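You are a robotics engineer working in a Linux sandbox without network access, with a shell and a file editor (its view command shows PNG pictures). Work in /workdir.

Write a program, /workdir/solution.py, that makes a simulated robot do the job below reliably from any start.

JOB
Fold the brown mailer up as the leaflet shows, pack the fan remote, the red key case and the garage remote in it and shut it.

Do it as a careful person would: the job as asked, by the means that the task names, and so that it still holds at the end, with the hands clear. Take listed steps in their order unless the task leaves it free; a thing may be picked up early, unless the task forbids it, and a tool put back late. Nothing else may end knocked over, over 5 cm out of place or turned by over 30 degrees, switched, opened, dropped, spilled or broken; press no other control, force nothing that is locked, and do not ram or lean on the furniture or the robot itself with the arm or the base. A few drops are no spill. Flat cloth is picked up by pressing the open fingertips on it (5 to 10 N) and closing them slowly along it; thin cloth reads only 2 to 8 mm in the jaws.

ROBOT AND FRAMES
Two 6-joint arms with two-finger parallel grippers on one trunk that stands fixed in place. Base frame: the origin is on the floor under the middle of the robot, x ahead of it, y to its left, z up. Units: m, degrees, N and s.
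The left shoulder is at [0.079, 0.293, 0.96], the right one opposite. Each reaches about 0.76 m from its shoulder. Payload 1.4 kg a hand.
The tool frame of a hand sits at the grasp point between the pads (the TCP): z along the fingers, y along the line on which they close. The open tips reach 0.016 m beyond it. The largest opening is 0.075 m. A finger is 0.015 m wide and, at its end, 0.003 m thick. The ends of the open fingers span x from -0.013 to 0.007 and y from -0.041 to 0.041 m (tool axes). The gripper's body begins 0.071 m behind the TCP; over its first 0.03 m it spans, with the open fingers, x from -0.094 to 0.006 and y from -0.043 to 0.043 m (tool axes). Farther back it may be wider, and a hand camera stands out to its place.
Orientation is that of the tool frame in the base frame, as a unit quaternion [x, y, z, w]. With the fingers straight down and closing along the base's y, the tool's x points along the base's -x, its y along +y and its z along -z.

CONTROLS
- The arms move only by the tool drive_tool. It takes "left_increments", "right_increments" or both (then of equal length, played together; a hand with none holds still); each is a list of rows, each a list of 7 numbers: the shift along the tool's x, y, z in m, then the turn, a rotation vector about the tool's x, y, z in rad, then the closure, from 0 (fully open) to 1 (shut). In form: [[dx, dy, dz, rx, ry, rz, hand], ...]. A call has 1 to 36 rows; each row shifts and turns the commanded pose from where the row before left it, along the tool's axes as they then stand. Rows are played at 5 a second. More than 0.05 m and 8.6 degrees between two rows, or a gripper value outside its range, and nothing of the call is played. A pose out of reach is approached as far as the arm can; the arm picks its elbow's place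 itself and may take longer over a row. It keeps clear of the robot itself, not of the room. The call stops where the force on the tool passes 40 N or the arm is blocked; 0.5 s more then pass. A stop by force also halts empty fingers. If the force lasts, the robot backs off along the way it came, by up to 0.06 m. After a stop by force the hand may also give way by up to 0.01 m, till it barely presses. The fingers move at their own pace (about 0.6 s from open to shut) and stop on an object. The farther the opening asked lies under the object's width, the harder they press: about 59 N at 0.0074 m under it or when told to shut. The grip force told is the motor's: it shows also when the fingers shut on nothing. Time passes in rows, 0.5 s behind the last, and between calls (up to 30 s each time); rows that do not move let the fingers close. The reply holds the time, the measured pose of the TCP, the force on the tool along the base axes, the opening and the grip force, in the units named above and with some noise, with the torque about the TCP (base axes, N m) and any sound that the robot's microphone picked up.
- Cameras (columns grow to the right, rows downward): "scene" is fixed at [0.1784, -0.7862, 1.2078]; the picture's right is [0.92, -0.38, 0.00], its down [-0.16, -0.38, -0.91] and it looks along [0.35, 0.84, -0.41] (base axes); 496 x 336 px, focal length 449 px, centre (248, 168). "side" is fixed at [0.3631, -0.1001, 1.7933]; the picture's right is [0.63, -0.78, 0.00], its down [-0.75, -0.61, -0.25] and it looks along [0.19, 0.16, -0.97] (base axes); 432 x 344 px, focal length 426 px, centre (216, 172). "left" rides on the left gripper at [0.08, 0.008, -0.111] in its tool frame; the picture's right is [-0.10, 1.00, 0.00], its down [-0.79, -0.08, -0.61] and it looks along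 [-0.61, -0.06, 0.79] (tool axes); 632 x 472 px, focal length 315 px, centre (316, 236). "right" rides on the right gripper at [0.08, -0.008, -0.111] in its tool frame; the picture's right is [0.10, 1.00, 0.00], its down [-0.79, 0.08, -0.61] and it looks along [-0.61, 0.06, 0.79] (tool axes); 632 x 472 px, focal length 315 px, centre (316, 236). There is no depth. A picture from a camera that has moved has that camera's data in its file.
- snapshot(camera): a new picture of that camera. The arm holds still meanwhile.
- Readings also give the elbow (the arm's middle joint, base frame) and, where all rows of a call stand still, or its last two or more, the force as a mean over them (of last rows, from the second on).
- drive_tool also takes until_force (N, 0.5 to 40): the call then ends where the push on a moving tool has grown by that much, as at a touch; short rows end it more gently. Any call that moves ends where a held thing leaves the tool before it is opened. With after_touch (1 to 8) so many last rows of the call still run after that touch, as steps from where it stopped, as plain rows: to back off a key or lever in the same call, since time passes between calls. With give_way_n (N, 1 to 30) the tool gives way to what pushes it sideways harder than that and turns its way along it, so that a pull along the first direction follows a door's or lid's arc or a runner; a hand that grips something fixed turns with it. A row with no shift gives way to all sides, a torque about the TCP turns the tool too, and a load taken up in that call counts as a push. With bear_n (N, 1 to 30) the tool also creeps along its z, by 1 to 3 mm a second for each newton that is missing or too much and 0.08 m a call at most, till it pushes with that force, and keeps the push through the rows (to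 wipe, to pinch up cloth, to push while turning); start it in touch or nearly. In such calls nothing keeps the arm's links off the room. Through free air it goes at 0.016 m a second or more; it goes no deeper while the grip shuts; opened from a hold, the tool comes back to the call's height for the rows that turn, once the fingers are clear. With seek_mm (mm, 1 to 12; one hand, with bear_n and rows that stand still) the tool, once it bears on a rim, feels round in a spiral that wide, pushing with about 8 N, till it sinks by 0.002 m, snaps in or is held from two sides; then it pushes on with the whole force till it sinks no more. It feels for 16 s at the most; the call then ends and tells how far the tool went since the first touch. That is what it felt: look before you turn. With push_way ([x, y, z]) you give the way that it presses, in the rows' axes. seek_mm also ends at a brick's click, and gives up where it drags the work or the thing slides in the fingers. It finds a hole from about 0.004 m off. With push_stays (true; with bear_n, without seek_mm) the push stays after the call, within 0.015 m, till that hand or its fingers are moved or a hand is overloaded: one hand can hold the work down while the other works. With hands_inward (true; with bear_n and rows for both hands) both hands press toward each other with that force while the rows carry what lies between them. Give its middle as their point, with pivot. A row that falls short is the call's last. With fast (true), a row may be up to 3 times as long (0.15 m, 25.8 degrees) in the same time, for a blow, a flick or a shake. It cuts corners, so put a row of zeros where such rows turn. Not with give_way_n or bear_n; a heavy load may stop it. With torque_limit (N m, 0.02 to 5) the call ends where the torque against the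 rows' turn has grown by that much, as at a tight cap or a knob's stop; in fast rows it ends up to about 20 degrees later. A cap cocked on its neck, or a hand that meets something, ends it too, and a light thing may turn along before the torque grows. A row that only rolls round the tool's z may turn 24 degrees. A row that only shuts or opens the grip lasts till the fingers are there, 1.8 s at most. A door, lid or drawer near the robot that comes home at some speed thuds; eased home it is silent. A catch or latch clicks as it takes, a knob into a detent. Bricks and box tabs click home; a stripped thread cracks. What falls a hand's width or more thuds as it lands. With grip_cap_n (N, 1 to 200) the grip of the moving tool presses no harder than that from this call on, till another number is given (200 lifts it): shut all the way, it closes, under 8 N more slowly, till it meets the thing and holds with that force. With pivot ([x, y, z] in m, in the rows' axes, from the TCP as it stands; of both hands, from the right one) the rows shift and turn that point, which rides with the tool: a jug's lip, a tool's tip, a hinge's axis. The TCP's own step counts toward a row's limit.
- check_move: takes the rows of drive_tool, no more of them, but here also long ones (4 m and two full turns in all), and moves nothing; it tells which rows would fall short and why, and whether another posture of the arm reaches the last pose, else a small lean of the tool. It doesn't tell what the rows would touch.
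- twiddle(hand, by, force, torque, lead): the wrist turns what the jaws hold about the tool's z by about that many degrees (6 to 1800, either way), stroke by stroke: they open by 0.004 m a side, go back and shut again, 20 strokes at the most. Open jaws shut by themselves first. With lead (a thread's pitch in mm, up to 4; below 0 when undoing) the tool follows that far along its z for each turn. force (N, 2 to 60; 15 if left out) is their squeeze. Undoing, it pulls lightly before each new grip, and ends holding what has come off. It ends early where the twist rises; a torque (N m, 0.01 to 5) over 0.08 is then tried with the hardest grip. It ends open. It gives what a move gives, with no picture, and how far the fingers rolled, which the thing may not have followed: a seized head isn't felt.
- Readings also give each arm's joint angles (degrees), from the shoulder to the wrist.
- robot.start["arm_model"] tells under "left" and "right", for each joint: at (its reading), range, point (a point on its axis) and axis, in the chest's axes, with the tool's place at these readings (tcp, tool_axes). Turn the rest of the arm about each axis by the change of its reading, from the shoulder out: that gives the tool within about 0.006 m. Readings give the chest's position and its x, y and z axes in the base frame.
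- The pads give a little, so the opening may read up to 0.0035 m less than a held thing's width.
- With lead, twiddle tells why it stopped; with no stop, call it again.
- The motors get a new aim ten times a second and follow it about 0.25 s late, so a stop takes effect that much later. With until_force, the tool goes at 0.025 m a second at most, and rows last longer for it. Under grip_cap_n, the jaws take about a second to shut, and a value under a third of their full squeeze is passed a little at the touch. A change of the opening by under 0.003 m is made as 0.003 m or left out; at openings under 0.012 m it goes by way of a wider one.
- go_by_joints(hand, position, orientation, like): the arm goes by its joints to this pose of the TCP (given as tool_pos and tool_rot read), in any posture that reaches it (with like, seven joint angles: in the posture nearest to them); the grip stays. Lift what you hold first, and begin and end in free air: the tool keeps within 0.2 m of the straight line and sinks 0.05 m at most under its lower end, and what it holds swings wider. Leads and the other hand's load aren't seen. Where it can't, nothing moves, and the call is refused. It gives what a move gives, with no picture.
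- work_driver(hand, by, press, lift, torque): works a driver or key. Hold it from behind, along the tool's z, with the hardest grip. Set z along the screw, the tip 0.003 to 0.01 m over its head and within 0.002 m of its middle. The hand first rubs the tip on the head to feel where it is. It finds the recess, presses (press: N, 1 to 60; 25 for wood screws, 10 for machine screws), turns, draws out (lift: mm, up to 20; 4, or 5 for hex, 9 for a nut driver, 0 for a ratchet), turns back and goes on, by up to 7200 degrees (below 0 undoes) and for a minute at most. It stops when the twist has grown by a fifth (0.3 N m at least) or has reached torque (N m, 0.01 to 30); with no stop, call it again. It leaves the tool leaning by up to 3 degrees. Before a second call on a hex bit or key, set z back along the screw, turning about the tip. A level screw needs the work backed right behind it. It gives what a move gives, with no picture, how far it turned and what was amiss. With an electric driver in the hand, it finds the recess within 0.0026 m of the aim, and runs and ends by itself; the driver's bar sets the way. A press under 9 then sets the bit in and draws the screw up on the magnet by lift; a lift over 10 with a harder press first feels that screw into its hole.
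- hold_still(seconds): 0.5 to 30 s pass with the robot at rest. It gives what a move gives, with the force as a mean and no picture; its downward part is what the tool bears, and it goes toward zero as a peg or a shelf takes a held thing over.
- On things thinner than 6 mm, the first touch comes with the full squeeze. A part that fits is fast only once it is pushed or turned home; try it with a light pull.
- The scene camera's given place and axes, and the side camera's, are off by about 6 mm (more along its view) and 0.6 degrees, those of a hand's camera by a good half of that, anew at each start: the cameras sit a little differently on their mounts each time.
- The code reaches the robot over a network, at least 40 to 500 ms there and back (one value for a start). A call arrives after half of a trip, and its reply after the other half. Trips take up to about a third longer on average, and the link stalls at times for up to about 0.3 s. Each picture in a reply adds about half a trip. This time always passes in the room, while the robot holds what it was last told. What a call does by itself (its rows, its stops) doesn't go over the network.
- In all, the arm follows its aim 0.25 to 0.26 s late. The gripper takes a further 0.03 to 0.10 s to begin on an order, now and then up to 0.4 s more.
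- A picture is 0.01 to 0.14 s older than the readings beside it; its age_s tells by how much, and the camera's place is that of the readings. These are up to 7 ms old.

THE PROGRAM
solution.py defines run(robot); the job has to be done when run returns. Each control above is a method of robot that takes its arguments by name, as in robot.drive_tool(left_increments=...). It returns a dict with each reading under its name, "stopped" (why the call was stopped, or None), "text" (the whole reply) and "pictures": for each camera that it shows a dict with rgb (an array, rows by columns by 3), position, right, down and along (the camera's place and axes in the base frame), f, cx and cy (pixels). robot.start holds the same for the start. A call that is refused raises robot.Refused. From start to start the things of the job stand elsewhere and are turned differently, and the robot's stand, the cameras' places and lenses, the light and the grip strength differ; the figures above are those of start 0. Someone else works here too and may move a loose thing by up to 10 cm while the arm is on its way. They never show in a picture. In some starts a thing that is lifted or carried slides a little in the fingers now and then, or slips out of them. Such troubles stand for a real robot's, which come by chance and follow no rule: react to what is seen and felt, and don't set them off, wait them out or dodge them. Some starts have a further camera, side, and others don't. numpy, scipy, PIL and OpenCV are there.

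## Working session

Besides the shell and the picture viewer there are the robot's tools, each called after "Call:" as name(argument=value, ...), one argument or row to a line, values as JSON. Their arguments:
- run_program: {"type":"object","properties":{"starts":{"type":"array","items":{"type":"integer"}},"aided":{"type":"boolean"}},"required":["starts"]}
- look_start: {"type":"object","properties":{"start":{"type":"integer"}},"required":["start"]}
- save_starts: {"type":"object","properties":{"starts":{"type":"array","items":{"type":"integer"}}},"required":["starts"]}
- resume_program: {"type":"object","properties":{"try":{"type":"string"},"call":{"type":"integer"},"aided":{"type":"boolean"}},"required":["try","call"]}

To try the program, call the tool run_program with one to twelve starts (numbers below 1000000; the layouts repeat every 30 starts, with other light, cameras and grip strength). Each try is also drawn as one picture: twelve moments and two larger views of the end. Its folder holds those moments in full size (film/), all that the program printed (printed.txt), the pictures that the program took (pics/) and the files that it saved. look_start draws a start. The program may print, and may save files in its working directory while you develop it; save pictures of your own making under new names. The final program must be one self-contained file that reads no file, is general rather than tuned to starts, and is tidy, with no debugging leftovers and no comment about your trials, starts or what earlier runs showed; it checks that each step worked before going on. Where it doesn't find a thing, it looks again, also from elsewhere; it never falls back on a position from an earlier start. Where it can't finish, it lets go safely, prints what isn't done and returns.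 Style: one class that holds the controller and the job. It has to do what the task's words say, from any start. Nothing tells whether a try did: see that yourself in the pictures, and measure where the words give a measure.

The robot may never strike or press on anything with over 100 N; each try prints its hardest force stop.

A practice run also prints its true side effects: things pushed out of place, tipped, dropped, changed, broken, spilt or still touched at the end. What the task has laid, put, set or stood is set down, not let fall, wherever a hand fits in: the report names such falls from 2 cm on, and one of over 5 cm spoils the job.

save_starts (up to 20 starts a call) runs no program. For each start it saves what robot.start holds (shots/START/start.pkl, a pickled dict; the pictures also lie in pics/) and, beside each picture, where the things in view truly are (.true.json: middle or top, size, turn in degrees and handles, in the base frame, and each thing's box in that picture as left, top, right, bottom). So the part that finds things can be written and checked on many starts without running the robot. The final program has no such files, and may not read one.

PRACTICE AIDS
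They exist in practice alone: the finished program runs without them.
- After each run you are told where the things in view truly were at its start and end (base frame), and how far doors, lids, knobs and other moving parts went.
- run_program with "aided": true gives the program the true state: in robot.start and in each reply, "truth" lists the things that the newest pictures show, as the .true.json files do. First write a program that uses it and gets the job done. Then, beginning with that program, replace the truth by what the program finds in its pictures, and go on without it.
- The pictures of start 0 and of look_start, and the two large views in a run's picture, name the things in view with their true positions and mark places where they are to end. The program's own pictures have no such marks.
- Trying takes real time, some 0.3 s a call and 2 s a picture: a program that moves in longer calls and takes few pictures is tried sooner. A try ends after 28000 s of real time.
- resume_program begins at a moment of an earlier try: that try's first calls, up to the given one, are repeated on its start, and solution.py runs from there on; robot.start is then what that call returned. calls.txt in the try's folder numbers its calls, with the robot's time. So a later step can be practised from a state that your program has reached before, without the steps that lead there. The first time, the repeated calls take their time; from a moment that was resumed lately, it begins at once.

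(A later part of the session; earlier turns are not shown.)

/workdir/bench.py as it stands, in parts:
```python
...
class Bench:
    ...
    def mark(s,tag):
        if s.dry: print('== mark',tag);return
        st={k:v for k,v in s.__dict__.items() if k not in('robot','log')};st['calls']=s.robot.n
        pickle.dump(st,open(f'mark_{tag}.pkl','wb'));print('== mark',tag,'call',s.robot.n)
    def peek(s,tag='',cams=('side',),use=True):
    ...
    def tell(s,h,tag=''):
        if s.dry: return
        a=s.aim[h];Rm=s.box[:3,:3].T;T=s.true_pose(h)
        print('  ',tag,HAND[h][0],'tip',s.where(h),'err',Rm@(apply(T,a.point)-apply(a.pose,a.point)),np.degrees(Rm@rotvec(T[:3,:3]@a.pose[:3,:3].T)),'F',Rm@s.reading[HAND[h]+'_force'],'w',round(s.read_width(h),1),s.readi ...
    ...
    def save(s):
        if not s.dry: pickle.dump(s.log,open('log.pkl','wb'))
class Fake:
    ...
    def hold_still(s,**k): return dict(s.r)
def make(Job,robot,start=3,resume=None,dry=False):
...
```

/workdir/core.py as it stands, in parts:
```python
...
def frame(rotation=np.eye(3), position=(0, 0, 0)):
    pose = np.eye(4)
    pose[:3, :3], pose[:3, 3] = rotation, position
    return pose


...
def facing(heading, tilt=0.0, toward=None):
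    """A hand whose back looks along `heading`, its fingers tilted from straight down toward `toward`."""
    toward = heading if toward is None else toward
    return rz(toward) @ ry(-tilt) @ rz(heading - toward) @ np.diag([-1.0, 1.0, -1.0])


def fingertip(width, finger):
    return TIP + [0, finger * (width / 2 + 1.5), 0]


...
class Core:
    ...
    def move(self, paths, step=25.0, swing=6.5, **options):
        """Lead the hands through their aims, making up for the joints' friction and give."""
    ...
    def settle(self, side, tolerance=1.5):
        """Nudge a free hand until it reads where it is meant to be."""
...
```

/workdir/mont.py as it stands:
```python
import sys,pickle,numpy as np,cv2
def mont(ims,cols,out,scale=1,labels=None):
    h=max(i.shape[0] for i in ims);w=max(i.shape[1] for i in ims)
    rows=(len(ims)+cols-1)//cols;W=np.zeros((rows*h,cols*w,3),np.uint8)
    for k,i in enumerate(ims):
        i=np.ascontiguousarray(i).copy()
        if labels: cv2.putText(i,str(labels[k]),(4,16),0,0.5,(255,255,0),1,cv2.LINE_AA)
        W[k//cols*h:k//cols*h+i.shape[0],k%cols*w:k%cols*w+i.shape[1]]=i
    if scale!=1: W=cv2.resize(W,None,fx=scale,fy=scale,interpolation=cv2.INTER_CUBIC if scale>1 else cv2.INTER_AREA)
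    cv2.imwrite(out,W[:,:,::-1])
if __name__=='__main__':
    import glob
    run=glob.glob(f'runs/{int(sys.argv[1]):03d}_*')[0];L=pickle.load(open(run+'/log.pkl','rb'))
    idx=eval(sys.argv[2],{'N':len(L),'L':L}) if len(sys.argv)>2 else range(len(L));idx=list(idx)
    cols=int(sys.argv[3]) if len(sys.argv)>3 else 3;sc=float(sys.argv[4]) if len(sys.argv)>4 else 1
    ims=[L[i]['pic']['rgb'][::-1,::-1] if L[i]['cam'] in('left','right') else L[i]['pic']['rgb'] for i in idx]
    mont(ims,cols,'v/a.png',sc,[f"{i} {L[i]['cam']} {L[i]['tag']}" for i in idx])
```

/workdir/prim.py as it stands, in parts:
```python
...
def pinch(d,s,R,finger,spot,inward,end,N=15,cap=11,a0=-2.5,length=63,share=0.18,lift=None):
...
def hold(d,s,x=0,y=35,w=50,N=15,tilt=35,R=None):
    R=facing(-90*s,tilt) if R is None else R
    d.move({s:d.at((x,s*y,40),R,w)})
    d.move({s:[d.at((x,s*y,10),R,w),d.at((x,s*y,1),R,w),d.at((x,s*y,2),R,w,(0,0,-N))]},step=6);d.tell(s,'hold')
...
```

```bash
cd /workdir && cat bench.py prim.py solution.py
```

```text
"development wrapper: truth, logs, checkpoints, offline dry runs"
import pickle,json,glob,os,sys
from core import *
np.set_printoptions(precision=1,suppress=True,linewidth=170)
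OFF={3:{1:[0.51,-0.31,1.04,-2.05,0.21,0.42,-1.6,0.3,3.2,0.96,-0.52],-1:[-0.88,-0.58,0.9,3.96,-1.88,1.69,18.6,-0.2,-0.6,-0.83,0.03]},
     8:{1:[0.15,-0.02,0.53,1.26,0.92,1.82,6.2,-2.2,0.2,0.72,-0.58],-1:[0.35,-1.02,1.47,-1.47,1.46,-1.88,0,4.4,-0.9,-0.45,-0.29]}}
NAMES={'front wall':'front','back wall':'back','lid':'lid','tuck flap':'flap'}
for s_,n_ in HAND.items():
    for a_,b_ in (('front ear','front ear'),('back ear','back ear'),('outer wall','outer'),('wall top','top'),('inner wall','inner'),('lid wing','wing')): NAMES[f'{n_} {a_}']=(b_,s_)
def short(k): return {'front':'FW','back':'BW','lid':'LID','flap':'TF'}[k] if isinstance(k,str) else 'LR'[k[1]<0]+{'front ear':'FE','back ear':'BE','outer':'O','top':'T','inner':'I','wing':'W'}[k[0]]
def showang(a): return ' '.join(f'{short(k)}{a[k]:.0f}' for k in PANELS if k in a and abs(a[k])>0.7)
def spheres(c,side,q,width):
    T,P,A=c.forward(side,q);w=width/2
    S=[(P[2]+(P[3]-P[2])*t,22,'fore') for t in np.linspace(0,0.9,8)]+[(P[3],53,'w1'),(P[4]+A[4]*side*28,37,'w2')]
    L=[((-44,0,z),27,'roll') for z in np.linspace(-210,-100,5)]+[((x,y,-80),9,'plate') for x in(-85.5,-2.5) for y in(-41,41)]
    for s in(-1,1): L+=[((-3,s*w,5),8,'tip'),((-36,s*(w+17),-45),11,'fing')]
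    L+=[((90,8*side,-112),16,'cam'),((30,8*side,-115),8,'boom')]
    S+=[(apply(T,p),r,n) for p,r,n in L]
    return np.array([s[0] for s in S]),np.array([s[1] for s in S]),[s[2] for s in S]
def hand_points(side,width):
    P=[];N=[]
    for f in(-1,1):
        for t in np.linspace(0.15,1,10):
            for u in np.linspace(0,1,5):
                for v in(0,1): P.append([4-u*(12+67*t),f*(width/2+v*(3+23*t)),16-76*t]);N.append(f'fing{f:+d}')
    for x in np.linspace(-94,6,8):
        for y in np.linspace(-43,43,7):
            for z in(-71,-100): P.append([x,y,z]);N.append('plate')
    for z in np.linspace(-100,-200,6):
        for a in np.arange(0,6.28,0.7): P.append([-44+29*np.cos(a),29*np.sin(a),z]);N.append('motor')
    for x in np.linspace(6,80,8): P.append([x,8*side,-115]);N.append('boom')
    for d in np.r_[np.eye(3),-np.eye(3)]: P.append(np.array([88,8*side,-114])+12*d);N.append('cam')
    return np.array(P),N
def panel_gap(P,angles):
    "distance of points (box frame) to each panel"
    out={}
    for k,T in folded(angles).items():
        X=apply(inverse(T),P);poly=np.array(PANELS[k][3],float);a=poly;b=np.roll(poly,-1,0);e=b-a
        d=X[:,None,:2]-a;t=np.clip((d*e).sum(2)/(e*e).sum(1),0,1);dist=np.linalg.norm(d-t[...,None]*e,axis=2).min(1)
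        ins=(((a[:,1]>X[:,None,1])!=(b[:,1]>X[:,None,1]))&(d[...,0]<e[:,0]*d[...,1]/np.where(e[:,1]==0,1e-9,e[:,1]))).sum(1)%2==1
        out[k]=np.hypot(np.where(ins,0,dist),X[:,2]-1.5)-1.5
    return out
class Counter:
    def __init__(s,robot,n=0): s.r=robot;s.n=n;s.start=robot.start;s.Refused=getattr(robot,'Refused',RuntimeError)
    def __getattr__(s,k):
        f=getattr(s.r,k)
        def g(**a):
            s.n+=1;r=f(**a)
            if r.get('stopped'): print('  STOP',s.n,r['stopped'])
            for l in r.get('text','').split('\n'):
                if 'sound' in l or 'heard' in l or 'out of reach' in l: print('  !',s.n,l[:200])
            return r
        return g
class Bench:
    dry=False
    def begin(s,robot,start,resume=None):
        s.log=[];s.worst={};s.truth={}
        if resume:
            run,tag=resume;st=pickle.load(open(glob.glob(f'/workdir/runs/{run:03d}_*/mark_{tag}.pkl')[0],'rb'));n=st.pop('calls');s.__dict__.update(st);s.robot=Counter(robot,n)
            if s.dry: robot.T={h:s.command[h].copy() for h in SIDES}
            return
        s.base_init(Counter(robot))
        if start in OFF:
            for h in SIDES:
                o=OFF[start][h];p=s.chain[h]['points'][0];s.offset[h]=np.radians(o[:6]);s.mount[h]=frame(position=p+o[6:9])@frame(spin(np.radians(o[9:]+[0])))@frame(position=-p);s.take_over(h)
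            s.peek('start')
    def mark(s,tag):
        if s.dry: print('== mark',tag);return
        st={k:v for k,v in s.__dict__.items() if k not in('robot','log')};st['calls']=s.robot.n
        pickle.dump(st,open(f'mark_{tag}.pkl','wb'));print('== mark',tag,'call',s.robot.n)
    def peek(s,tag='',cams=('side',),use=True):
        if s.dry:
            if tag!='start': print('  --',tag,showang(s.angles))
            return
        a={};m=None
        for c in cams:
            r=s.robot.snapshot(camera=c);tr={t['name']:t for t in r.get('truth') or []};s.truth.update(tr)
            s.log.append(dict(tag=tag,cam=c,pic=r['pictures'][c],r={k:v for k,v in s.reading.items() if k not in('pictures','text')},truth=r.get('truth'),call=s.robot.n))
            a.update({NAMES[k[13:]]:t['now'] for k,t in tr.items() if 'now' in t and k[13:] in NAMES});m=tr.get('brown mailer',m)
        if use:
            s.angles.update(a)
            if m: s.box=frame(rz(m['yaw']+90),[m['centre'][0]*1000,m['centre'][1]*1000,TABLE])
        print('  [%d]'%(len(s.log)-1),tag,'t',s.reading['t'],showang(a),'|',m and (m['centre'],m['yaw']+90,m['tilt']))
    def tell(s,h,tag=''):
        if s.dry: return
        a=s.aim[h];Rm=s.box[:3,:3].T;T=s.true_pose(h)
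        print('  ',tag,HAND[h][0],'tip',s.where(h),'err',Rm@(apply(T,a.point)-apply(a.pose,a.point)),np.degrees(Rm@rotvec(T[:3,:3]@a.pose[:3,:3].T)),'F',Rm@s.reading[HAND[h]+'_force'],'w',round(s.read_width(h),1),s.reading[HAND[h]+'_grasp_force'])
    def low(s,key,v,what):
        if key not in s.worst or v<s.worst[key][0]: s.worst[key]=(v,what)
    def note_miss(s,h,q,miss):
        if miss>2: s.low('UNREACH',-miss,(HAND[h],np.degrees(q).round()))
        lim=s.chain[h]['range'];m=np.degrees(np.minimum(q-lim[:,0],lim[:,1]-q))
        if m.min()<4: s.low('LIMIT',m.min(),(HAND[h],int(m.argmin())))
    def note_step(s):
        S={h:spheres(s,h,s.joints[h],s.aim[h].width) for h in SIDES};(p,r,n),(p2,r2,n2)=S[1],S[-1]
        D=np.linalg.norm(p[:,None]-p2,axis=2)-r[:,None]-r2;i,j=np.unravel_index(D.argmin(),D.shape)
        if D.min()<15: s.low('HANDS',D.min(),(n[i],n2[j]))
        for h,(p,r,n) in S.items():
            d=np.linalg.norm(np.maximum(np.abs(p-[-40,0,827.5])-[200,433,27.5],0),axis=1)-r
            if d.min()<15: s.low('PLATFORM',d.min(),(HAND[h],n[d.argmin()]))
            if s.dry:
                P,N=hand_points(h,s.aim[h].width);P=apply(inverse(s.box)@s.aim[h].pose,P);z=np.where([k[0]=='f' for k in N],99,P[:,2])
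                if z.min()<10: s.low('TABLE',z.min(),(HAND[h],N[z.argmin()]))
                for k,d in panel_gap(P,s.angles).items():
                    if d.min()<3: s.low(f'touch {HAND[h][0]} '+('floor' if k=='floor' else short(k)),d.min(),N[d.argmin()])
    def drive(s,rows,**kw):
        if s.worst: print('  WARN',s.robot.n+1,'; '.join(f'{k} {v[0]:.0f} {v[1]}' for k,v in s.worst.items()));s.worst={}
        return super().drive(rows,**kw)
    def save(s):
        if not s.dry: pickle.dump(s.log,open('log.pkl','wb'))
class Fake:
    "offline stand-in: goes exactly where it is told"
    def __init__(s,start=3):
        s.start=pickle.load(open(f'/workdir/shots/{start}/start.pkl','rb'));s.r=dict(s.start,stopped=None,text='')
        s.T={h:frame(Rotation.from_quat(s.r[HAND[h]+'_tool_rot']).as_matrix(),1000*np.array(s.r[HAND[h]+'_tool_pos'])) for h in SIDES}
    def drive_tool(s,**k):
        for h,n in HAND.items():
            for row in k.get(n+'_increments',[]):
                assert np.linalg.norm(row[:3])<0.05 and np.linalg.norm(row[3:6])<np.radians(8.6),row
                s.T[h]=s.T[h]@frame(spin(row[3:6]),1000*np.array(row[:3]));s.r[n+'_grip_width']=0.075*(1-row[6])
            s.r[n+'_tool_pos']=s.T[h][:3,3]/1000;s.r[n+'_tool_rot']=Rotation.from_matrix(s.T[h][:3,:3]).as_quat()
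        return dict(s.r)
    def hold_still(s,**k): return dict(s.r)
def make(Job,robot,start=3,resume=None,dry=False):
    class B(Bench,Job):
        def __init__(s): pass
        def base_init(s,r): Job.__init__(s,r)
    b=B();b.dry=dry
    if dry: b.settle=lambda *a,**k:None
    b.begin(robot,start,resume)
    if dry and not resume: b.box=frame(position=(400,0,TABLE))
    return b
from bench import *
def pinch(d,s,R,finger,spot,inward,end,N=15,cap=11,a0=-2.5,length=63,share=0.18,lift=None):
    "inner finger lands at spot; inward = unit vector from the edge to the crease"
    inward=np.array(inward,float);axis=np.cross([0,0,1],inward);mid=np.array([*spot,0])-39*inward;shut=length-18
    def both(w,z,F=0):
        k=d.at(mid+[0,0,z],turn(axis,a0)@R,w,(0,0,-F));return k._replace(point=k.point+[0,finger*70*(0.5-share),0])
    d.move({s:both(75,35)},grip_cap_n=200)
    d.move({s:both(75,7)},step=12);d.settle(s)
    d.move({s:[both(75,-1),both(75,0.5,N)]},step=4);o=d.where(s,TIP)-mid
    d.move({s:[both(w,0.5,N) for w in (*np.linspace(75,length,4)[1:],length,length)]})
    d.move({s:[both(shut,0.5,N)]*4},grip_cap_n=cap)
    w=d.read_width(s) if not d.dry else length;f=d.reading[HAND[s]+'_grasp_force'];p=d.where(s,d.at(mid,R,w,finger=finger).point) if not d.dry else mid+32*inward
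    def a(tilt,F=N,cw=shut,z=2): return d.at((p[0],p[1],z),turn(axis,tilt)@R,w,(0,0,-F),finger)._replace(width=cw)
    d.move({s:[a(a0),a(end)]},swing=3)
    print('   land',o,'w',round(w,1),f,'p',p,'-> w',round(d.read_width(s),1),d.reading[HAND[s]+'_grasp_force'],end='')
    d.peek('pinched',('side','scene'))
    d.move({s:[a(end,N*0.7,75)]*3},grip_cap_n=200)
    d.move({s:[a(end,0,75),a(end,0,75,30)]})
    return a
def hold(d,s,x=0,y=35,w=50,N=15,tilt=35,R=None):
    R=facing(-90*s,tilt) if R is None else R
    d.move({s:d.at((x,s*y,40),R,w)})
    d.move({s:[d.at((x,s*y,10),R,w),d.at((x,s*y,1),R,w),d.at((x,s*y,2),R,w,(0,0,-N))]},step=6);d.tell(s,'hold')
def lift(d,s,dz=60):
    k=d.aim[s]._replace(force=np.zeros(3));d.move({s:[k,k._replace(pose=frame(position=(0,0,dz))@k.pose)]})
import sys; sys.path.insert(0,'/workdir')
from prim import *
def run(robot,dry=False):
    d=make(Core,robot,3,dry=dry)
    try: job(d)
    finally: d.save()
def job(d):
    d.move({1:d.at((-50,220,150),facing(-30,20))})
    a=pinch(d,-1,facing(90,30),-1,(-50,-50),(1,0,0),45);d.move({-1:a(0,0,75,65)})
    d.peek('rel');d.mark('front1')
    def hook(x,z,t): return d.at((x,-62,z),ry(-t)@facing(90,30),75,finger=1)
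    d.move({-1:[hook(-137,60,20),hook(-134,9,20)]});d.settle(-1)
    hold(d,1,x=-5)
    def arc(a):
        r,b=np.interp(a,[60,100],[62,50]),np.interp(a,[60,100],[7,3]);t=np.radians(a)
        return hook(-59-r*np.cos(t)-b*np.sin(t),2+r*np.sin(t)-b*np.cos(t),float(np.interp(a,[0,70,110],[20,20,0])))
    d.move({-1:hook(-120,10,20)},step=4);d.tell(-1)
    cur=20
    for a in (45,70,90,115,140,160):
        d.move({-1:[arc(x) for x in np.linspace(cur,a,2+int((a-cur)/6))]},step=12);d.tell(-1,f'at {a}')
        d.peek(f'at{a}',('side','scene'))
        cur=max(20,a-45)
        d.move({-1:[arc(x) for x in np.linspace(a,cur,6)]},step=12)
        d.peek(f'rel{a}',('side',))
    d.reading=d.robot.hold_still(seconds=20);d.peek('later',('side','scene'))
if __name__=='__main__': run(Fake(),True)
```

View /workdir/start0/pics/000_scene.png

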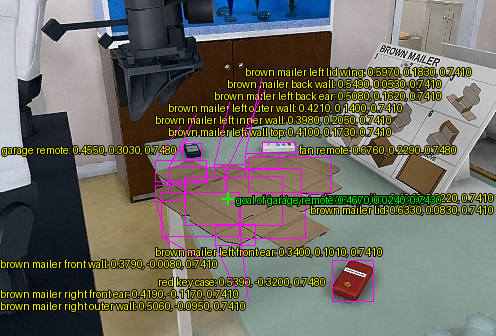

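```bash
cd /workdir && cat pm.py reach.py; ls runs | tail -5; ls runs/024_start3; cat runs/024_start3/printed.txt | head -40; cat shots/3/pics/000_side.true.json | head -c 3000
```

```text
import sys,glob,cv2,numpy as np
from mont import mont
# pm.py RUN "idx" cols scale [crop]
run=glob.glob(f'runs/{int(sys.argv[1]):03d}_*')[0];F=sorted(f for f in glob.glob(run+'/pics/*.png') if not f.split('/')[-1].startswith('000'))
idx=list(eval(sys.argv[2],{'N':len(F)}));sc=float(sys.argv[4]);ims=[]
for i in idx:
    im=cv2.imread(F[i])[...,::-1]
    if 'left' in F[i] or 'right' in F[i]: im=im[::-1,::-1]
    if len(sys.argv)>5:
        c=eval(sys.argv[5]);c=c.get(F[i].split('_')[-1][:-4]) if isinstance(c,dict) else c
        if c: im=im[c[1]:c[3],c[0]:c[2]]
    im=(255*(im/255.)**0.75).astype('uint8')
    ims.append(cv2.resize(np.ascontiguousarray(im),None,fx=sc,fy=sc,interpolation=cv2.INTER_CUBIC if sc>1 else cv2.INTER_AREA))
mont(ims,int(sys.argv[3]),'v/a.png',1,[f"{i} "+F[i].split('/')[-1][:-4] for i in idx])
from bench import *
d=make(Core,Fake(),3,dry=True)
for h in SIDES: d.offset[h]*=0;d.mount[h]=np.eye(4)
def ok(s,aim):
    p=aim.pose[:3,3]-d.chain[s]['points'][0];q=np.array([np.arctan2(p[1],p[0])*d.chain[s]['axes'][0][2],0.7,1.6,0.8,1.57,0])
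    q,m=d.solve(s,aim.pose,q);q,m=d.solve(s,aim.pose,q);lim=d.chain[s]['range']
    return m<1 and np.degrees(np.minimum(q-lim[:,0],lim[:,1]-q)).min()>5 and q[2]>np.radians(15),np.degrees(q).round()
if __name__=='__main__':
  for x0 in (370,400,430):
    d.box=frame(position=(x0,0,TABLE))
    for y in (-40,-70):
        out=[]
        for lean in (0,15,30,40):
            best=0
            for t in range(0,90,3):
                g,q=ok(-1,d.at((-60,y,3),ry(t)@facing(90,lean),60,finger=-1))
                if not g: break
                best=t;qb=q
            out.append((lean,best))
        print(x0,y,out,qb)
020_start3
021_start3
022_start3
023_start3
024_start3
calls.txt
film
film.png
log.pkl
mark_front1.pkl
pics
printed.txt
solution.py
  [0] start t 0.0  | ([0.422, -0.046, 0.741], 2.0, 0)
   land [-3.   4.7  4.5] w 61.1 7.2 p [-63.5 -51.4   2.3] -> w 43.3 0.0  [2] pinched t 25.7 FW1 | ([0.421, -0.046, 0.742], 2.0, 0)
  [3] rel t 32.3 FW2 | ([0.421, -0.046, 0.742], 2.0, 0)
== mark front1 call 17
   hold l tip [-7.4 37.9  1.9] err [-2.4  2.9 -0.1] [0.8 0.2 0.1] F [ 3.4 -1.3 16.8] w 50.3 0.0
    r tip [-119.3  -62.6    9. ] err [ 0.7 -0.6 -1. ] [-0.1 -0.1 -0.1] F [-3.9 -0.7  1.7] w 74.7 0.1
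   at 45 r tip [-105.9  -62.7   42.2] err [ 1.9 -0.7  1.3] [ 0.  -0.3  0.1] F [ 0.2  0.6 -2.3] w 74.7 0.0
  [5] at45 t 45.6 FW2 | ([0.421, -0.047, 0.741], 2.0, 0)
  [6] rel45 t 48.4 FW2 | ([0.421, -0.047, 0.741], 2.0, 0)
   at 70 r tip [-83.6 -62.3  54.8] err [ 1.2 -0.3 -0.6] [-0.1 -0.1 -0.1] F [-3.1 -1.   0. ] w 74.7 0.1
  [8] at70 t 51.6 FW2 | ([0.421, -0.047, 0.741], 2.0, 0)
  [9] rel70 t 54.4 FW2 | ([0.421, -0.047, 0.741], 2.0, 0)
   at 90 r tip [-62.6 -62.7  54.7] err [ 0.4 -0.7 -0.3] [ 0.1 -0.2 -0. ] F [-2.8 -1.  -0.8] w 74.7 0.0
  [11] at90 t 58.0 FW2 | ([0.421, -0.047, 0.741], 2.0, 0)
  [12] rel90 t 61.2 FW2 | ([0.421, -0.047, 0.741], 2.0, 0)
   at 115 r tip [-39.  -63.1  48.7] err [ 1.6 -1.1  0.1] [-0.2 -0.4 -0.1] F [-3.3 -1.5  0.2] w 74.7 0.0
  [14] at115 t 65.0 FW2 | ([0.421, -0.047, 0.741], 2.0, 0)
  [15] rel115 t 68.2 FW2 | ([0.421, -0.047, 0.741], 2.0, 0)
   at 140 r tip [-21.3 -62.3  36.5] err [ 1.3 -0.3  0. ] [-0.1 -0.5  0. ] F [-5.4 -1.6  1.5] w 74.7 0.1
  [17] at140 t 72.0 FW2 | ([0.421, -0.047, 0.741], 2.0, 0)
  [18] rel140 t 74.8 FW2 | ([0.421, -0.047, 0.741], 2.0, 0)
   at 160 r tip [-10.7 -62.4  22.6] err [ 2.3 -0.4  0.7] [-0.  -0.7 -0.1] F [-4.7 -0.3  2. ] w 74.7 0.1
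  [20] at160 t 78.5 FW2 | ([0.421, -0.047, 0.741], 2.0, 0)
  [21] rel160 t 81.3 FW2 | ([0.421, -0.047, 0.741], 2.0, 0)
  [23] later t 102.5 FW2 | ([0.421, -0.047, 0.741], 2.0, 0)
{"time_s": 0.0, "things": [{"name": "brown mailer", "centre": [0.422, -0.046, 0.741], "size": [0.186, 0.118, 0.003], "yaw": -88.0, "tilt": 0, "foot_top_z": [0.74, 0.743], "box": [174, 164, 246, 209]}, {"name": "fan remote", "centre": [0.529, 0.18, 0.748], "size": [0.04, 0.088, 0.017], "yaw": -78.0, "tilt": 0, "foot_top_z": [0.74, 0.757], "box": [286, 209, 310, 246]}, {"name": "brown mailer inside", "top": [0.426, -0.046, 0.743], "size": [0.142, 0.091], "yaw": -88.0}, {"name": "red key case", "centre": [0.342, -0.4, 0.748], "size": [0.042, 0.082, 0.017], "yaw": 69.0, "tilt": 0, "foot_top_z": [0.74, 0.757], "box": [65, 139, 93, 170]}, {"name": "garage remote", "centre": [0.316, 0.246, 0.748], "size": [0.04, 0.072, 0.017], "yaw": 164.0, "tilt": 0, "foot_top_z": [0.74, 0.757], "box": [304, 139, 333, 160]}, {"name": "brown mailer right front ear", "centre": [0.337, -0.165, 0.741], "handles": [[0.342, -0.186, 0.741]], "moves": "turns", "axis": [-1.0, -0.04, 0.0], "pivot": [0.334, -0.139, 0.741], "now": -0.0, "shut_open": [90.0, 0.0], "box": [156, 145, 176, 165]}, {"name": "brown mailer front wall", "centre": [0.332, -0.049, 0.741], "moves": "turns", "axis": [-0.04, 1.0, 0.0], "pivot": [0.363, -0.048, 0.741], "now": 0.0, "shut_open": [90.0, 0.0], "box": [176, 143, 243, 166]}, {"name": "brown mailer left front ear", "centre": [0.328, 0.067, 0.741], "handles": [[0.332, 0.088, 0.741]], "moves": "turns", "axis": [1.0, 0.04, 0.0], "pivot": [0.327, 0.041, 0.741], "now": -0.0, "shut_open": [90.0, 0.0], "box": [242, 143, 263, 163]}, {"name": "brown mailer right outer wall", "centre": [0.427, -0.171, 0.741], "moves":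 "turns", "axis": [-1.0, -0.04, 0.0], "pivot": [0.425, -0.139, 0.741], "now": -0.0, "shut_open": [90.0, 0.0], "box": [150, 165, 175, 210]}, {"name": "brown mailer right wall top", "centre": [0.428, -0.206, 0.741], "moves": "turns", "axis": [-1.0, -0.04, 0.0], "pivot": [0.428, -0.202, 0.741], "now": 0.0, "shut_open": [90.0, 0.0], "box": [147, 167, 151, 208]}, {"name": "brown mailer left wall top", "centre": [0.416, 0.114, 0.741], "moves": "turns", "axis": [1.0, 0.04, 0.0], "pivot": [0.416, 0.11, 0.741], "now": 0.0, "shut_open": [90.0, 0.0], "box": [268, 165, 273, 206]}, {"name": "brown mailer left outer wall", "centre": [0.417, 0.079, 0.741], "moves": "turns", "axis": [1.0, 0.04, 0.0], "pivot": [0.418, 0.047, 0.741], "now": -0.0, "shut_open": [90.0, 0.0], "box": [244, 163, 271, 208]}, {"name": "brown mailer left inner wall", "centre": [0.415, 0.148, 0.741], "handles": [[0.414, 0.171, 0.741]], "moves": "turns", "axis": [1.0, 0.04, 0.0], "pivot": [0.416, 0.117, 0.741], "now": 0.0, "shut_open": [90.0, 0.0], "box": [270, 165, 297, 206]}, {"name": "brown mailer right inner wall", "centre": [0.429, -0.24, 0.741], "handles": [[0.43, -0.263, 0.741]], "moves": "turns", "axis": [-1.0, -0.04, 0.0], "pivot": [0.428, -0.209, 0.741], "now": 0.0, "shut_open": [90.0, 0.0], "box": [123, 167, 149, 208]}, {"name": "brown mailer right back ear", "centre": [0.515, -0.159,
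```

```bash
cd /workdir && cat runs/023_start3/solution.py | head -40; cat runs/023_start3/printed.txt | head -20; cat runs/017_start3/printed.txt | head -12
```

```text
import sys; sys.path.insert(0,'/workdir')
from bench import *
def run(robot,dry=False):
    d=make(Core,robot,3,dry=dry)
    try: job(d)
    finally: d.save()
def pinch(d,s,R,finger,spot,inward,end,N=13,cap=15,a0=-2.5,shut=50,share=0.2):
    "inner finger lands at spot; inward = unit vector from the edge to the crease"
    inward=np.array(inward,float);axis=np.cross([0,0,1],inward);mid=np.array([*spot,0])-39*inward
    def both(w,z,F=0):
        k=d.at(mid+[0,0,z],turn(axis,a0)@R,w,(0,0,-F));return k._replace(point=k.point+[0,finger*70*(0.5-share),0])
    d.move({s:both(75,20)},grip_cap_n=200)
    d.move({s:both(75,7)},step=12);d.settle(s)
    d.move({s:[both(75,-1),both(75,0.5,N)]},step=4);o=d.where(s,TIP)-mid
    d.move({s:[both(w,0.5,N) for w in (71,67,63,63,63)]});w0=d.read_width(s);print(' f0',d.reading[HAND[s]+'_grasp_force'],end='')
    d.move({s:[both(shut,0.5,N)]*4},grip_cap_n=cap)
    w=d.read_width(s);f=d.reading[HAND[s]+'_grasp_force'];p=d.where(s,d.at(mid,R,w,finger=finger).point);p2=d.where(s,d.at(mid,R,w,finger=-finger).point)
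    def a(tilt,F=N,cw=shut,z=2): return d.at((p[0],p[1],z),turn(axis,tilt)@R,w,(0,0,-F),finger)._replace(width=cw)
    d.move({s:[a(a0),a(end)]},swing=2.5)
    print('   land',o,'w',round(w0,1),round(w,1),f,'p',p,p2[2].round(1),'-> w',round(d.read_width(s),1),d.reading[HAND[s]+'_grasp_force'],end='')
    d.peek('pinched')
    d.move({s:[a(end,N,75)]*3},grip_cap_n=200)
    d.move({s:[a(end,0,75),a(end,0,75,20)]})
def job(d):
    d.move({1:d.at((-50,220,150),facing(-30,20))});rng=np.random.default_rng(1)
    for lean,cap,N,a0,sh in [(0,10,15,-2.5,.25),(0,10,15,-1.5,.25),(0,10,15,-3.5,.25),(0,12,15,-2.5,.1),(0,12,18,-3.5,.1),(0,10,12,-2.5,.35),(30,10,15,-2.5,.25),(30,10,15,-3.5,.25),(30,12,18,-3,.2),(15,10,15,-2.5,.25),(15,10,15,-3.5,.25),(-15,10,15,-2.5,.25)]:
        print(lean,cap,N,a0,sh,end='')
        pinch(d,-1,facing(90,lean),-1,(-50+rng.uniform(-2,2),rng.uniform(-65,-40)),(1,0,0),8,N,cap,a0,45,sh)
    d.peek('rel')
if __name__=='__main__': run(Fake(),True)
  [0] start t 0.0  | ([0.422, -0.046, 0.741], 2.0, 0)
0 10 15 -2.5 0.25 f0 7.1   land [-3.6  0.5  0.9] w 64.4 64.4 7.1 p [-59.1 -40.6   1.9] -0.1 -> w 61.4 6.9  [1] pinched t 20.2 FW9 | ([0.422, -0.046, 0.741], 2.0, 0)
0 10 15 -1.5 0.25 f0 6.4   land [-0.5  3.6  0.8] w 64.0 64.0 6.7 p [-58.2 -38.    2. ] 0.2 -> w 61.4 8.3  [2] pinched t 39.9 FW10 | ([0.423, -0.045, 0.741], 2.0, 0)
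0 10 15 -3.5 0.25 f0 0.8   land [-2.5  2.   1.8] w 62.9 58.5 9.2 p [-65.6 -53.7   1.6] -0.7 -> w 55.5 11.3  [3] pinched t 62.0 FW10 | ([0.422, -0.046, 0.741], 2.0, 0)
0 12 15 -2.5 0.1 f0 7.8   land [-3.3  0.2  0.6] w 64.0 64.0 7.8 p [-58.  -54.7   1.8] -0.2 -> w 62.5 9.5  [4] pinched t 82.8 FW10 | ([0.423, -0.046, 0.742], 2.0, 0)
0 12 18 -3.5 0.1 f0 5.7   land [-4.3  2.3  0.7] w 63.6 61.1 9.1 p [-64.  -62.6   0.9] -1.1 -> w 59.9 12.9  [5] pinched t 103.8 FW9 | ([0.422, -0.046, 0.742], 2.0, 0)
0 10 12 -2.5 0.35 f0 4.9   land [-2.9  0.3  1.6] w 64.0 61.1 6.1 p [-59.9 -51.6   2.3] 0.1 -> w 58.5 8.8  [6] pinched t 126.2 FW10 | ([0.424, -0.045, 0.741], 2.0, 0)
30 10 15 -2.5 0.25 f0 5.3   land [-4.   4.3  4.4] w 63.6 61.8 9.9 p [-63.7 -46.2   1.8] 0.4 -> w 57.7 17.2  [7] pinched t 147.1 FW10 | ([0.424, -0.046, 0.741], 2.0, 0)
30 10 15 -3.5 0.25 f0 1.2   land [-5.   2.5  4.8] w 63.3 57.7 9.0 p [-68.4 -56.9   2.2] 0.6 -> w 55.5 10.7  [8] pinched t 167.9 FW10 | ([0.424, -0.046, 0.742], 2.0, 0)
30 12 18 -3 0.2 f0 3.8   land [-4.5  3.3  3.3] w 64.0 61.8 9.2 p [-64.4 -56.7   1.6] 0.3 -> w 60.3 11.8  [9] pinched t 188.3 FW10 | ([0.424, -0.046, 0.742], 2.0, 0)
15 10 15 -2.5 0.25 f0 5.4   land [-4.9  5.7  2.7] w 63.6 60.7 6.5 p [-64.9 -58.7   2.2] 0.7 -> w 58.8 12.1  [10] pinched t 210.9 FW10 | ([0.424, -0.046, 0.741], 1.0, 0)
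15 10 15 -3.5 0.25 f0 0.1   land [-1.2  7.5  3.9] w 62.5 55.9 8.9 p [-67.  -57.1   2.1] 0.4 -> w 54.0 12.6  [11] pinched t 230.7 FW10 | ([0.424, -0.046, 0.741], 2.0, 0)
-15 10 15 -2.5 0.25 f0 5.6   land [-2.  -3.2  1.4] w 64.4 61.4 7.9 p [-59.4 -39.4   1.1] -0.9 -> w 61.4 6.4  [12] pinched t 253.3 FW9 | ([0.425, -0.046, 0.741], 2.0, 0)
  [13] rel t 257.0  | ([0.426, -0.046, 0.742], 2.0, 0)
  [0] start t 0.0  | ([0.422, -0.046, 0.741], 2.0, 0)
   down r tip [-53.5 -51.8   3.4] err [-2.5  3.2  1.4] [1.1 1.1 0.1] F [ 3.1  1.3 14.5] w 74.7 0.1
   67 r tip [-60.5 -52.6   2. ] err [-5.5  2.4 -0. ] [ 1.3  2.  -0.2] F [ 3.2  1.4 12.4] w 66.2 0.1
   cap r tip [-61.7 -52.7   2. ] err [-6.7  2.3 -0. ] [ 1.2  2.1 -0. ] F [ 0.   0.6 12. ] w 59.2 8.2
   up r tip [-61.2 -53.5   2.2] err [ 4.4 -0.9  0.2] [-0.5 -1.4  0.2] F [-5.3 -0.7 15. ] w 58.8 7.5
  [2] pinched t 24.9 FW34 | ([0.421, -0.046, 0.741], 2.0, 0)
  [3] rel t 30.4 FW11 | ([0.42, -0.047, 0.742], 2.0, 0)
== mark front1 call 16
   hold l tip [-7.8 33.4  5.3] err [-2.8  3.4  1.3] [0.9 0.2 0.1] F [ 3.8 -2.3 14.5] w 50.0 0.6
    r tip [-134.1  -65.3    5.1] err [-14.1  -3.3   0.1] [-0.   3.3  0. ] F [-6.9 -2.4 10.4] w 75.1 0.1
   at 45 r tip [-108.1  -60.1   42.4] err [-0.4  1.9  1.5] [0.6 0.1 0.3] F [-0.5  0.6 -1.8] w 75.1 0.0
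  [5] at45 t 46.5 FW14 | ([0.42, -0.047, 0.741], 2.0, 0)
```

```bash
cd /workdir && cat > solution.py <<'EOF'
import sys; sys.path.insert(0,'/workdir')
from prim import *
def run(robot,dry=False):
    d=make(Core,robot,3,dry=dry)
    try: job(d)
    finally: d.save()
def job(d):
    d.move({1:d.at((-50,220,150),facing(-30,20))})
    for i in range(5):
        lean,end=(0,27) if d.angles['front']<5 else (25,40)
        a=pinch(d,-1,facing(90,lean),-1,(-50,-50),(1,0,0),end);d.move({-1:a(0,0,75,65)})
        d.peek('rel')
        if d.angles['front']>=22: break
    else:
        if not d.dry: return
    d.mark('front1')
    def hook(x,z,t): return d.at((x,-62,z),ry(-t)@facing(90,30),75,finger=1)
    d.move({-1:[hook(-137,60,20),hook(-134,9,20)]});d.settle(-1)
    hold(d,1,x=-5)
    def arc(a):
        r,b=np.interp(a,[60,100],[62,50]),np.interp(a,[60,100],[7,3]);t=np.radians(a)
        return hook(-59-r*np.cos(t)-b*np.sin(t),2+r*np.sin(t)-b*np.cos(t),float(np.interp(a,[0,70,110],[20,20,0])))
    d.move({-1:hook(-120,10,20)},step=4);d.tell(-1)
    cur=20
    for a in (50,70,90,115,140,160):
        d.move({-1:[arc(x) for x in np.linspace(cur,a,2+int((a-cur)/6))]},step=12);d.tell(-1,f'at {a}')
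        d.peek(f'at{a}',('side','scene'))
        if not d.dry and d.angles['front']<a-30: return
        cur=max(20,a-45)
        d.move({-1:[arc(x) for x in np.linspace(a,cur,6)]},step=12)
        d.peek(f'rel{a}',('side',))
    d.reading=d.robot.hold_still(seconds=20);d.peek('later',('side','scene'))
if __name__=='__main__': run(Fake(),True)
EOF
python3 solution.py | grep -v "^  --" | cut -c1-200 | grep -E "UNREACH|LIMIT|HANDS|PLATFORM|Error|error" | head
```

```text
(no output)
```

Call:
run_program(
  starts=[3],
  aided=true,
)

```text
start 3: the program ran to its end; ended at 126 s after 72 calls; force stops 0; side effects: parcel is still touched; picture: runs/025_start3/film.png
truly, at the start (base frame, m): brown mailer middle [0.422, -0.046, 0.741], turned -88.0 degrees; fan remote middle [0.529, 0.18, 0.748], turned -78.0 degrees; brown mailer inside top [0.426, -0.046, 0.743], turned -88.0 degrees; red key case middle [0.342, -0.4, 0.748], turned 69.0 degrees; garage remote middle [0.316, 0.246, 0.748], turned 164.0 degrees; brown mailer right front ear middle [0.337, -0.165, 0.741], turned to -0.0 degrees (shut 90.0, open 0.0); brown mailer front wall middle [0.332, -0.049, 0.741], turned to 0.0 degrees (shut 90.0, open 0.0); brown mailer left front ear middle [0.328, 0.067, 0.741], turned to -0.0 degrees (shut 90.0, open 0.0); brown mailer right outer wall middle [0.427, -0.171, 0.741], turned to -0.0 degrees (shut 90.0, open 0.0); brown mailer right wall top middle [0.428, -0.206, 0.741], turned to 0.0 degrees (shut 90.0, open 0.0); brown mailer left wall top middle [0.416, 0.114, 0.741], turned to 0.0 degrees (shut 90.0, open 0.0); brown mailer left outer wall middle [0.417, 0.079, 0.741], turned to -0.0 degrees (shut 90.0, open 0.0); brown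 mailer left inner wall middle [0.415, 0.148, 0.741], turned to 0.0 degrees (shut 90.0, open 0.0); brown mailer right inner wall middle [0.429, -0.24, 0.741], turned to 0.0 degrees (shut 90.0, open 0.0); brown mailer right back ear middle [0.515, -0.159, 0.741], turned to 0.0 degrees (shut 90.0, open 0.0); brown mailer back wall middle [0.513, -0.042, 0.741], turned to -0.0 degrees (shut 90.0, open 0.0)
truly, at the end (base frame, m): brown mailer middle [0.421, -0.046, 0.741], turned -88.0 degrees; fan remote middle [0.529, 0.18, 0.748], turned -78.0 degrees; brown mailer inside top [0.425, -0.046, 0.743], turned -88.0 degrees; red key case middle [0.342, -0.4, 0.748], turned 69.0 degrees; garage remote middle [0.316, 0.246, 0.748], turned 164.0 degrees; brown mailer left outer wall middle [0.416, 0.079, 0.742], turned to 0.0 degrees (shut 90.0, open 0.0); brown mailer right front ear middle [0.339, -0.166, 0.754], turned to 0.2 degrees (shut 90.0, open 0.0); brown mailer front wall middle [0.333, -0.05, 0.754], turned to 23.4 degrees (shut 90.0, open 0.0); brown mailer back wall middle [0.511, -0.043, 0.741], turned to -0.0 degrees (shut 90.0, open 0.0); brown mailer left front ear middle [0.33, 0.067, 0.754], turned to 0.0 degrees (shut 90.0, open 0.0); brown mailer right outer wall middle [0.425, -0.171, 0.742], turned to 0.0 degrees (shut 90.0, open 0.0); brown mailer left wall top middle [0.415, 0.113, 0.742], turned to 0.0 degrees (shut 90.0, open 0.0); brown mailer left back ear middle [0.506, 0.073, 0.742], turned to 0.0 degrees (shut 90.0, open 0.0); brown mailer right wall top middle [0.427, -0.206, 0.742], turned to -0.0 degrees (shut 90.0, open 0.0); brown mailer left inner wall middle [0.414, 0.148, 0.742], turned to -0.0 degrees (shut 90.0, open 0.0); brown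 mailer right inner wall middle [0.428, -0.24, 0.742], turned to -0.0 degrees (shut 90.0, open 0.0)
truly, parts that move: brown mailer right front ear turns from 90 (shut) to 0 (open) degrees: -0 at the start, -0 to 0.2 on the way, 0.2 at the end; brown mailer front wall turns from 90 (shut) to 0 (open) degrees: 0 at the start, 0 to 64.6 on the way, 23.4 at the end; brown mailer left front ear turns from 90 (shut) to 0 (open) degrees: -0 at the start, -0 to -0 on the way, 0 at the end; brown mailer right outer wall turns from 90 (shut) to 0 (open) degrees: -0 at the start, -0 to 0.2 on the way, 0 at the end; brown mailer right wall top turns from 90 (shut) to 0 (open) degrees: 0 at the start, 0 to 0 on the way, -0 at the end; brown mailer left wall top turns from 90 (shut) to 0 (open) degrees: 0 at the start, 0 to 0 on the way, 0 at the end; brown mailer left outer wall turns from 90 (shut) to 0 (open) degrees: -0 at the start, -0 to -0 on the way, 0 at the end; brown mailer left inner wall turns from 90 (shut) to 0 (open) degrees: 0 at the start, 0 to 0 on the way, -0 at the end
  [0] start t 0.0  | ([0.422, -0.046, 0.741], 2.0, 0)
   land [-4.   0.3  0.7] w 62.2 11.8 p [-60.6 -49.8   1.8] -> w 46.2 0.1  [2] pinched t 21.0 FW2 | ([0.421, -0.045, 0.742], 2.0, 0)
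  [3] rel t 27.1 FW2 | ([0.421, -0.045, 0.742], 2.0, 0)
   land [-1.   3.5  1.4] w 64.4 6.9 p [-58.7 -46.8   1.9] -> w 58.8 8.0  [5] pinched t 47.0 FW27 | ([0.422, -0.045, 0.741], 2.0, 0)
  [6] rel t 53.1 FW8 | ([0.423, -0.045, 0.742], 2.0, 0)
   land [-1.   4.3  4.5] w 59.2 13.2 p [-64.  -51.3   2.3] -> w 58.5 8.1  [8] pinched t 74.7 FW49 | ([0.423, -0.045, 0.741], 2.0, 0)
  [9] rel t 81.2 FW21 | ([0.423, -0.045, 0.742], 2.0, 0)
   land [-3.6  4.1  4. ] w 55.9 12.3 p [-65.4 -52.    2.7] -> w 53.3 10.6  [11] pinched t 98.5 FW65 | ([0.421, -0.046, 0.741], 2.0, 0)
  [12] rel t 105.1 FW32 | ([0.421, -0.046, 0.742], 2.0, 0)
== mark front1 call 59
   hold l tip [-8.6 38.4  2.2] err [-3.6  3.4  0.2] [ 1.   0.3 -0. ] F [ 1.7  0.  15.3] w 50.3 0.2
    r tip [-118.8  -62.8    9.5] err [ 1.2 -0.8 -0.5] [-0.1  0.1 -0.1] F [-2.2 -0.7  1.1] w 74.7 0.1
   at 50 r tip [-105.4  -62.7   45.7] err [-1.1 -0.7  0.7] [0.1 0.3 0.2] F [-0.6  0.3 -1.7] w 74.7 0.0
  [14] at50 t 118.6 FW32 | ([0.421, -0.046, 0.741], 2.0, 0)
  [15] rel50 t 121.4 FW12 | ([0.421, -0.046, 0.741], 2.0, 0)
   at 70 r tip [-84.4 -63.2  54.6] err [ 0.4 -1.2 -0.8] [0.1 0.1 0. ] F [-2.6  0.6 -0.2] w 74.7 0.1
  [17] at70 t 124.6 FW23 | ([0.421, -0.046, 0.741], 2.0, 0)
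```

```bash
cd /workdir && cat > solution.py <<'EOF'
import sys; sys.path.insert(0,'/workdir')
from prim import *
def run(robot,dry=False):
    d=make(Core,robot,3,resume=(25,'front1'),dry=dry)
    try: job(d)
    finally: d.save()
def job(d):
    def arc(a,out=0):
        t=np.radians(a);tilt=float(np.interp(a,[0,70,110,140,170],[20,20,0,0,0]));R=ry(-tilt)@facing(90,30)
        deep=np.interp(a,[60,100],[13,0]);r=np.interp(a,[60,100],[63,48])+out;b=np.interp(a,[60,100],[1.5,2])
        p=fingertip(75,1)+[TIP_HALF*np.clip(-5*R[2,0],-1,1),-1.5,-deep]
        return d.at((-59-r*np.cos(t)-b*np.sin(t),-62,1.5+r*np.sin(t)-b*np.cos(t)),R,75,point=p)
    k=arc(25,15)
    d.move({-1:[k._replace(pose=frame(position=(0,0,50))@k.pose),k]});d.settle(-1)
    hold(d,1,x=5)
    d.move({-1:arc(25)},step=4);d.tell(-1)
    cur=25
    for a in (65,90,115,140,160,175):
        d.move({-1:[arc(x) for x in np.linspace(cur,a,2+int((a-cur)/6))]},step=12);d.tell(-1,f'at {a}')
        d.peek(f'at{a}',('side','scene'))
        if not d.dry and d.angles['front']<a-30: return
        cur=max(25,a*0.63-20)
        d.move({-1:[arc(x) for x in np.linspace(a,cur,10)]},step=12)
        d.peek(f'rel{a}',('side',))
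        if a==90:
            d.move({-1:[arc(x) for x in np.linspace(cur,a,2+int((a-cur)/6))]},step=12);d.reading=d.robot.hold_still(seconds=20);d.peek('dwelt')
            d.move({-1:[arc(x) for x in np.linspace(a,cur,10)]},step=12);d.peek('rel');d.reading=d.robot.hold_still(seconds=20);d.peek('later')
    d.reading=d.robot.hold_still(seconds=20);d.peek('later',('side','scene'))
if __name__=='__main__': run(Fake(),True)
EOF
python3 solution.py | grep -v "^  --" | cut -c1-200 | grep -E "UNREACH|LIMIT|HANDS|PLATFORM|Error|error" | head
```

```text
Traceback (most recent call last):
  File "/workdir/solution.py", line 29, in <module>
    if __name__=='__main__': run(Fake(),True)
                             ~~~^^^^^^^^^^^^^
  File "/workdir/solution.py", line 5, in run
    try: job(d)
         ~~~^^^
  File "/workdir/solution.py", line 20, in job
    d.peek(f'at{a}',('side','scene'))
    ~~~~~~^^^^^^^^^^^^^^^^^^^^^^^^^^^
  File "/workdir/bench.py", line 77, in peek
    r=s.robot.snapshot(camera=c);tr={t['name']:t for t in r.get('truth') or []};s.truth.update(tr)
      ^^^^^^^^^^^^^^^^
  File "/workdir/bench.py", line 46, in __getattr__
    f=getattr(s.r,k)
AttributeError: 'Fake' object has no attribute 'snapshot'
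```

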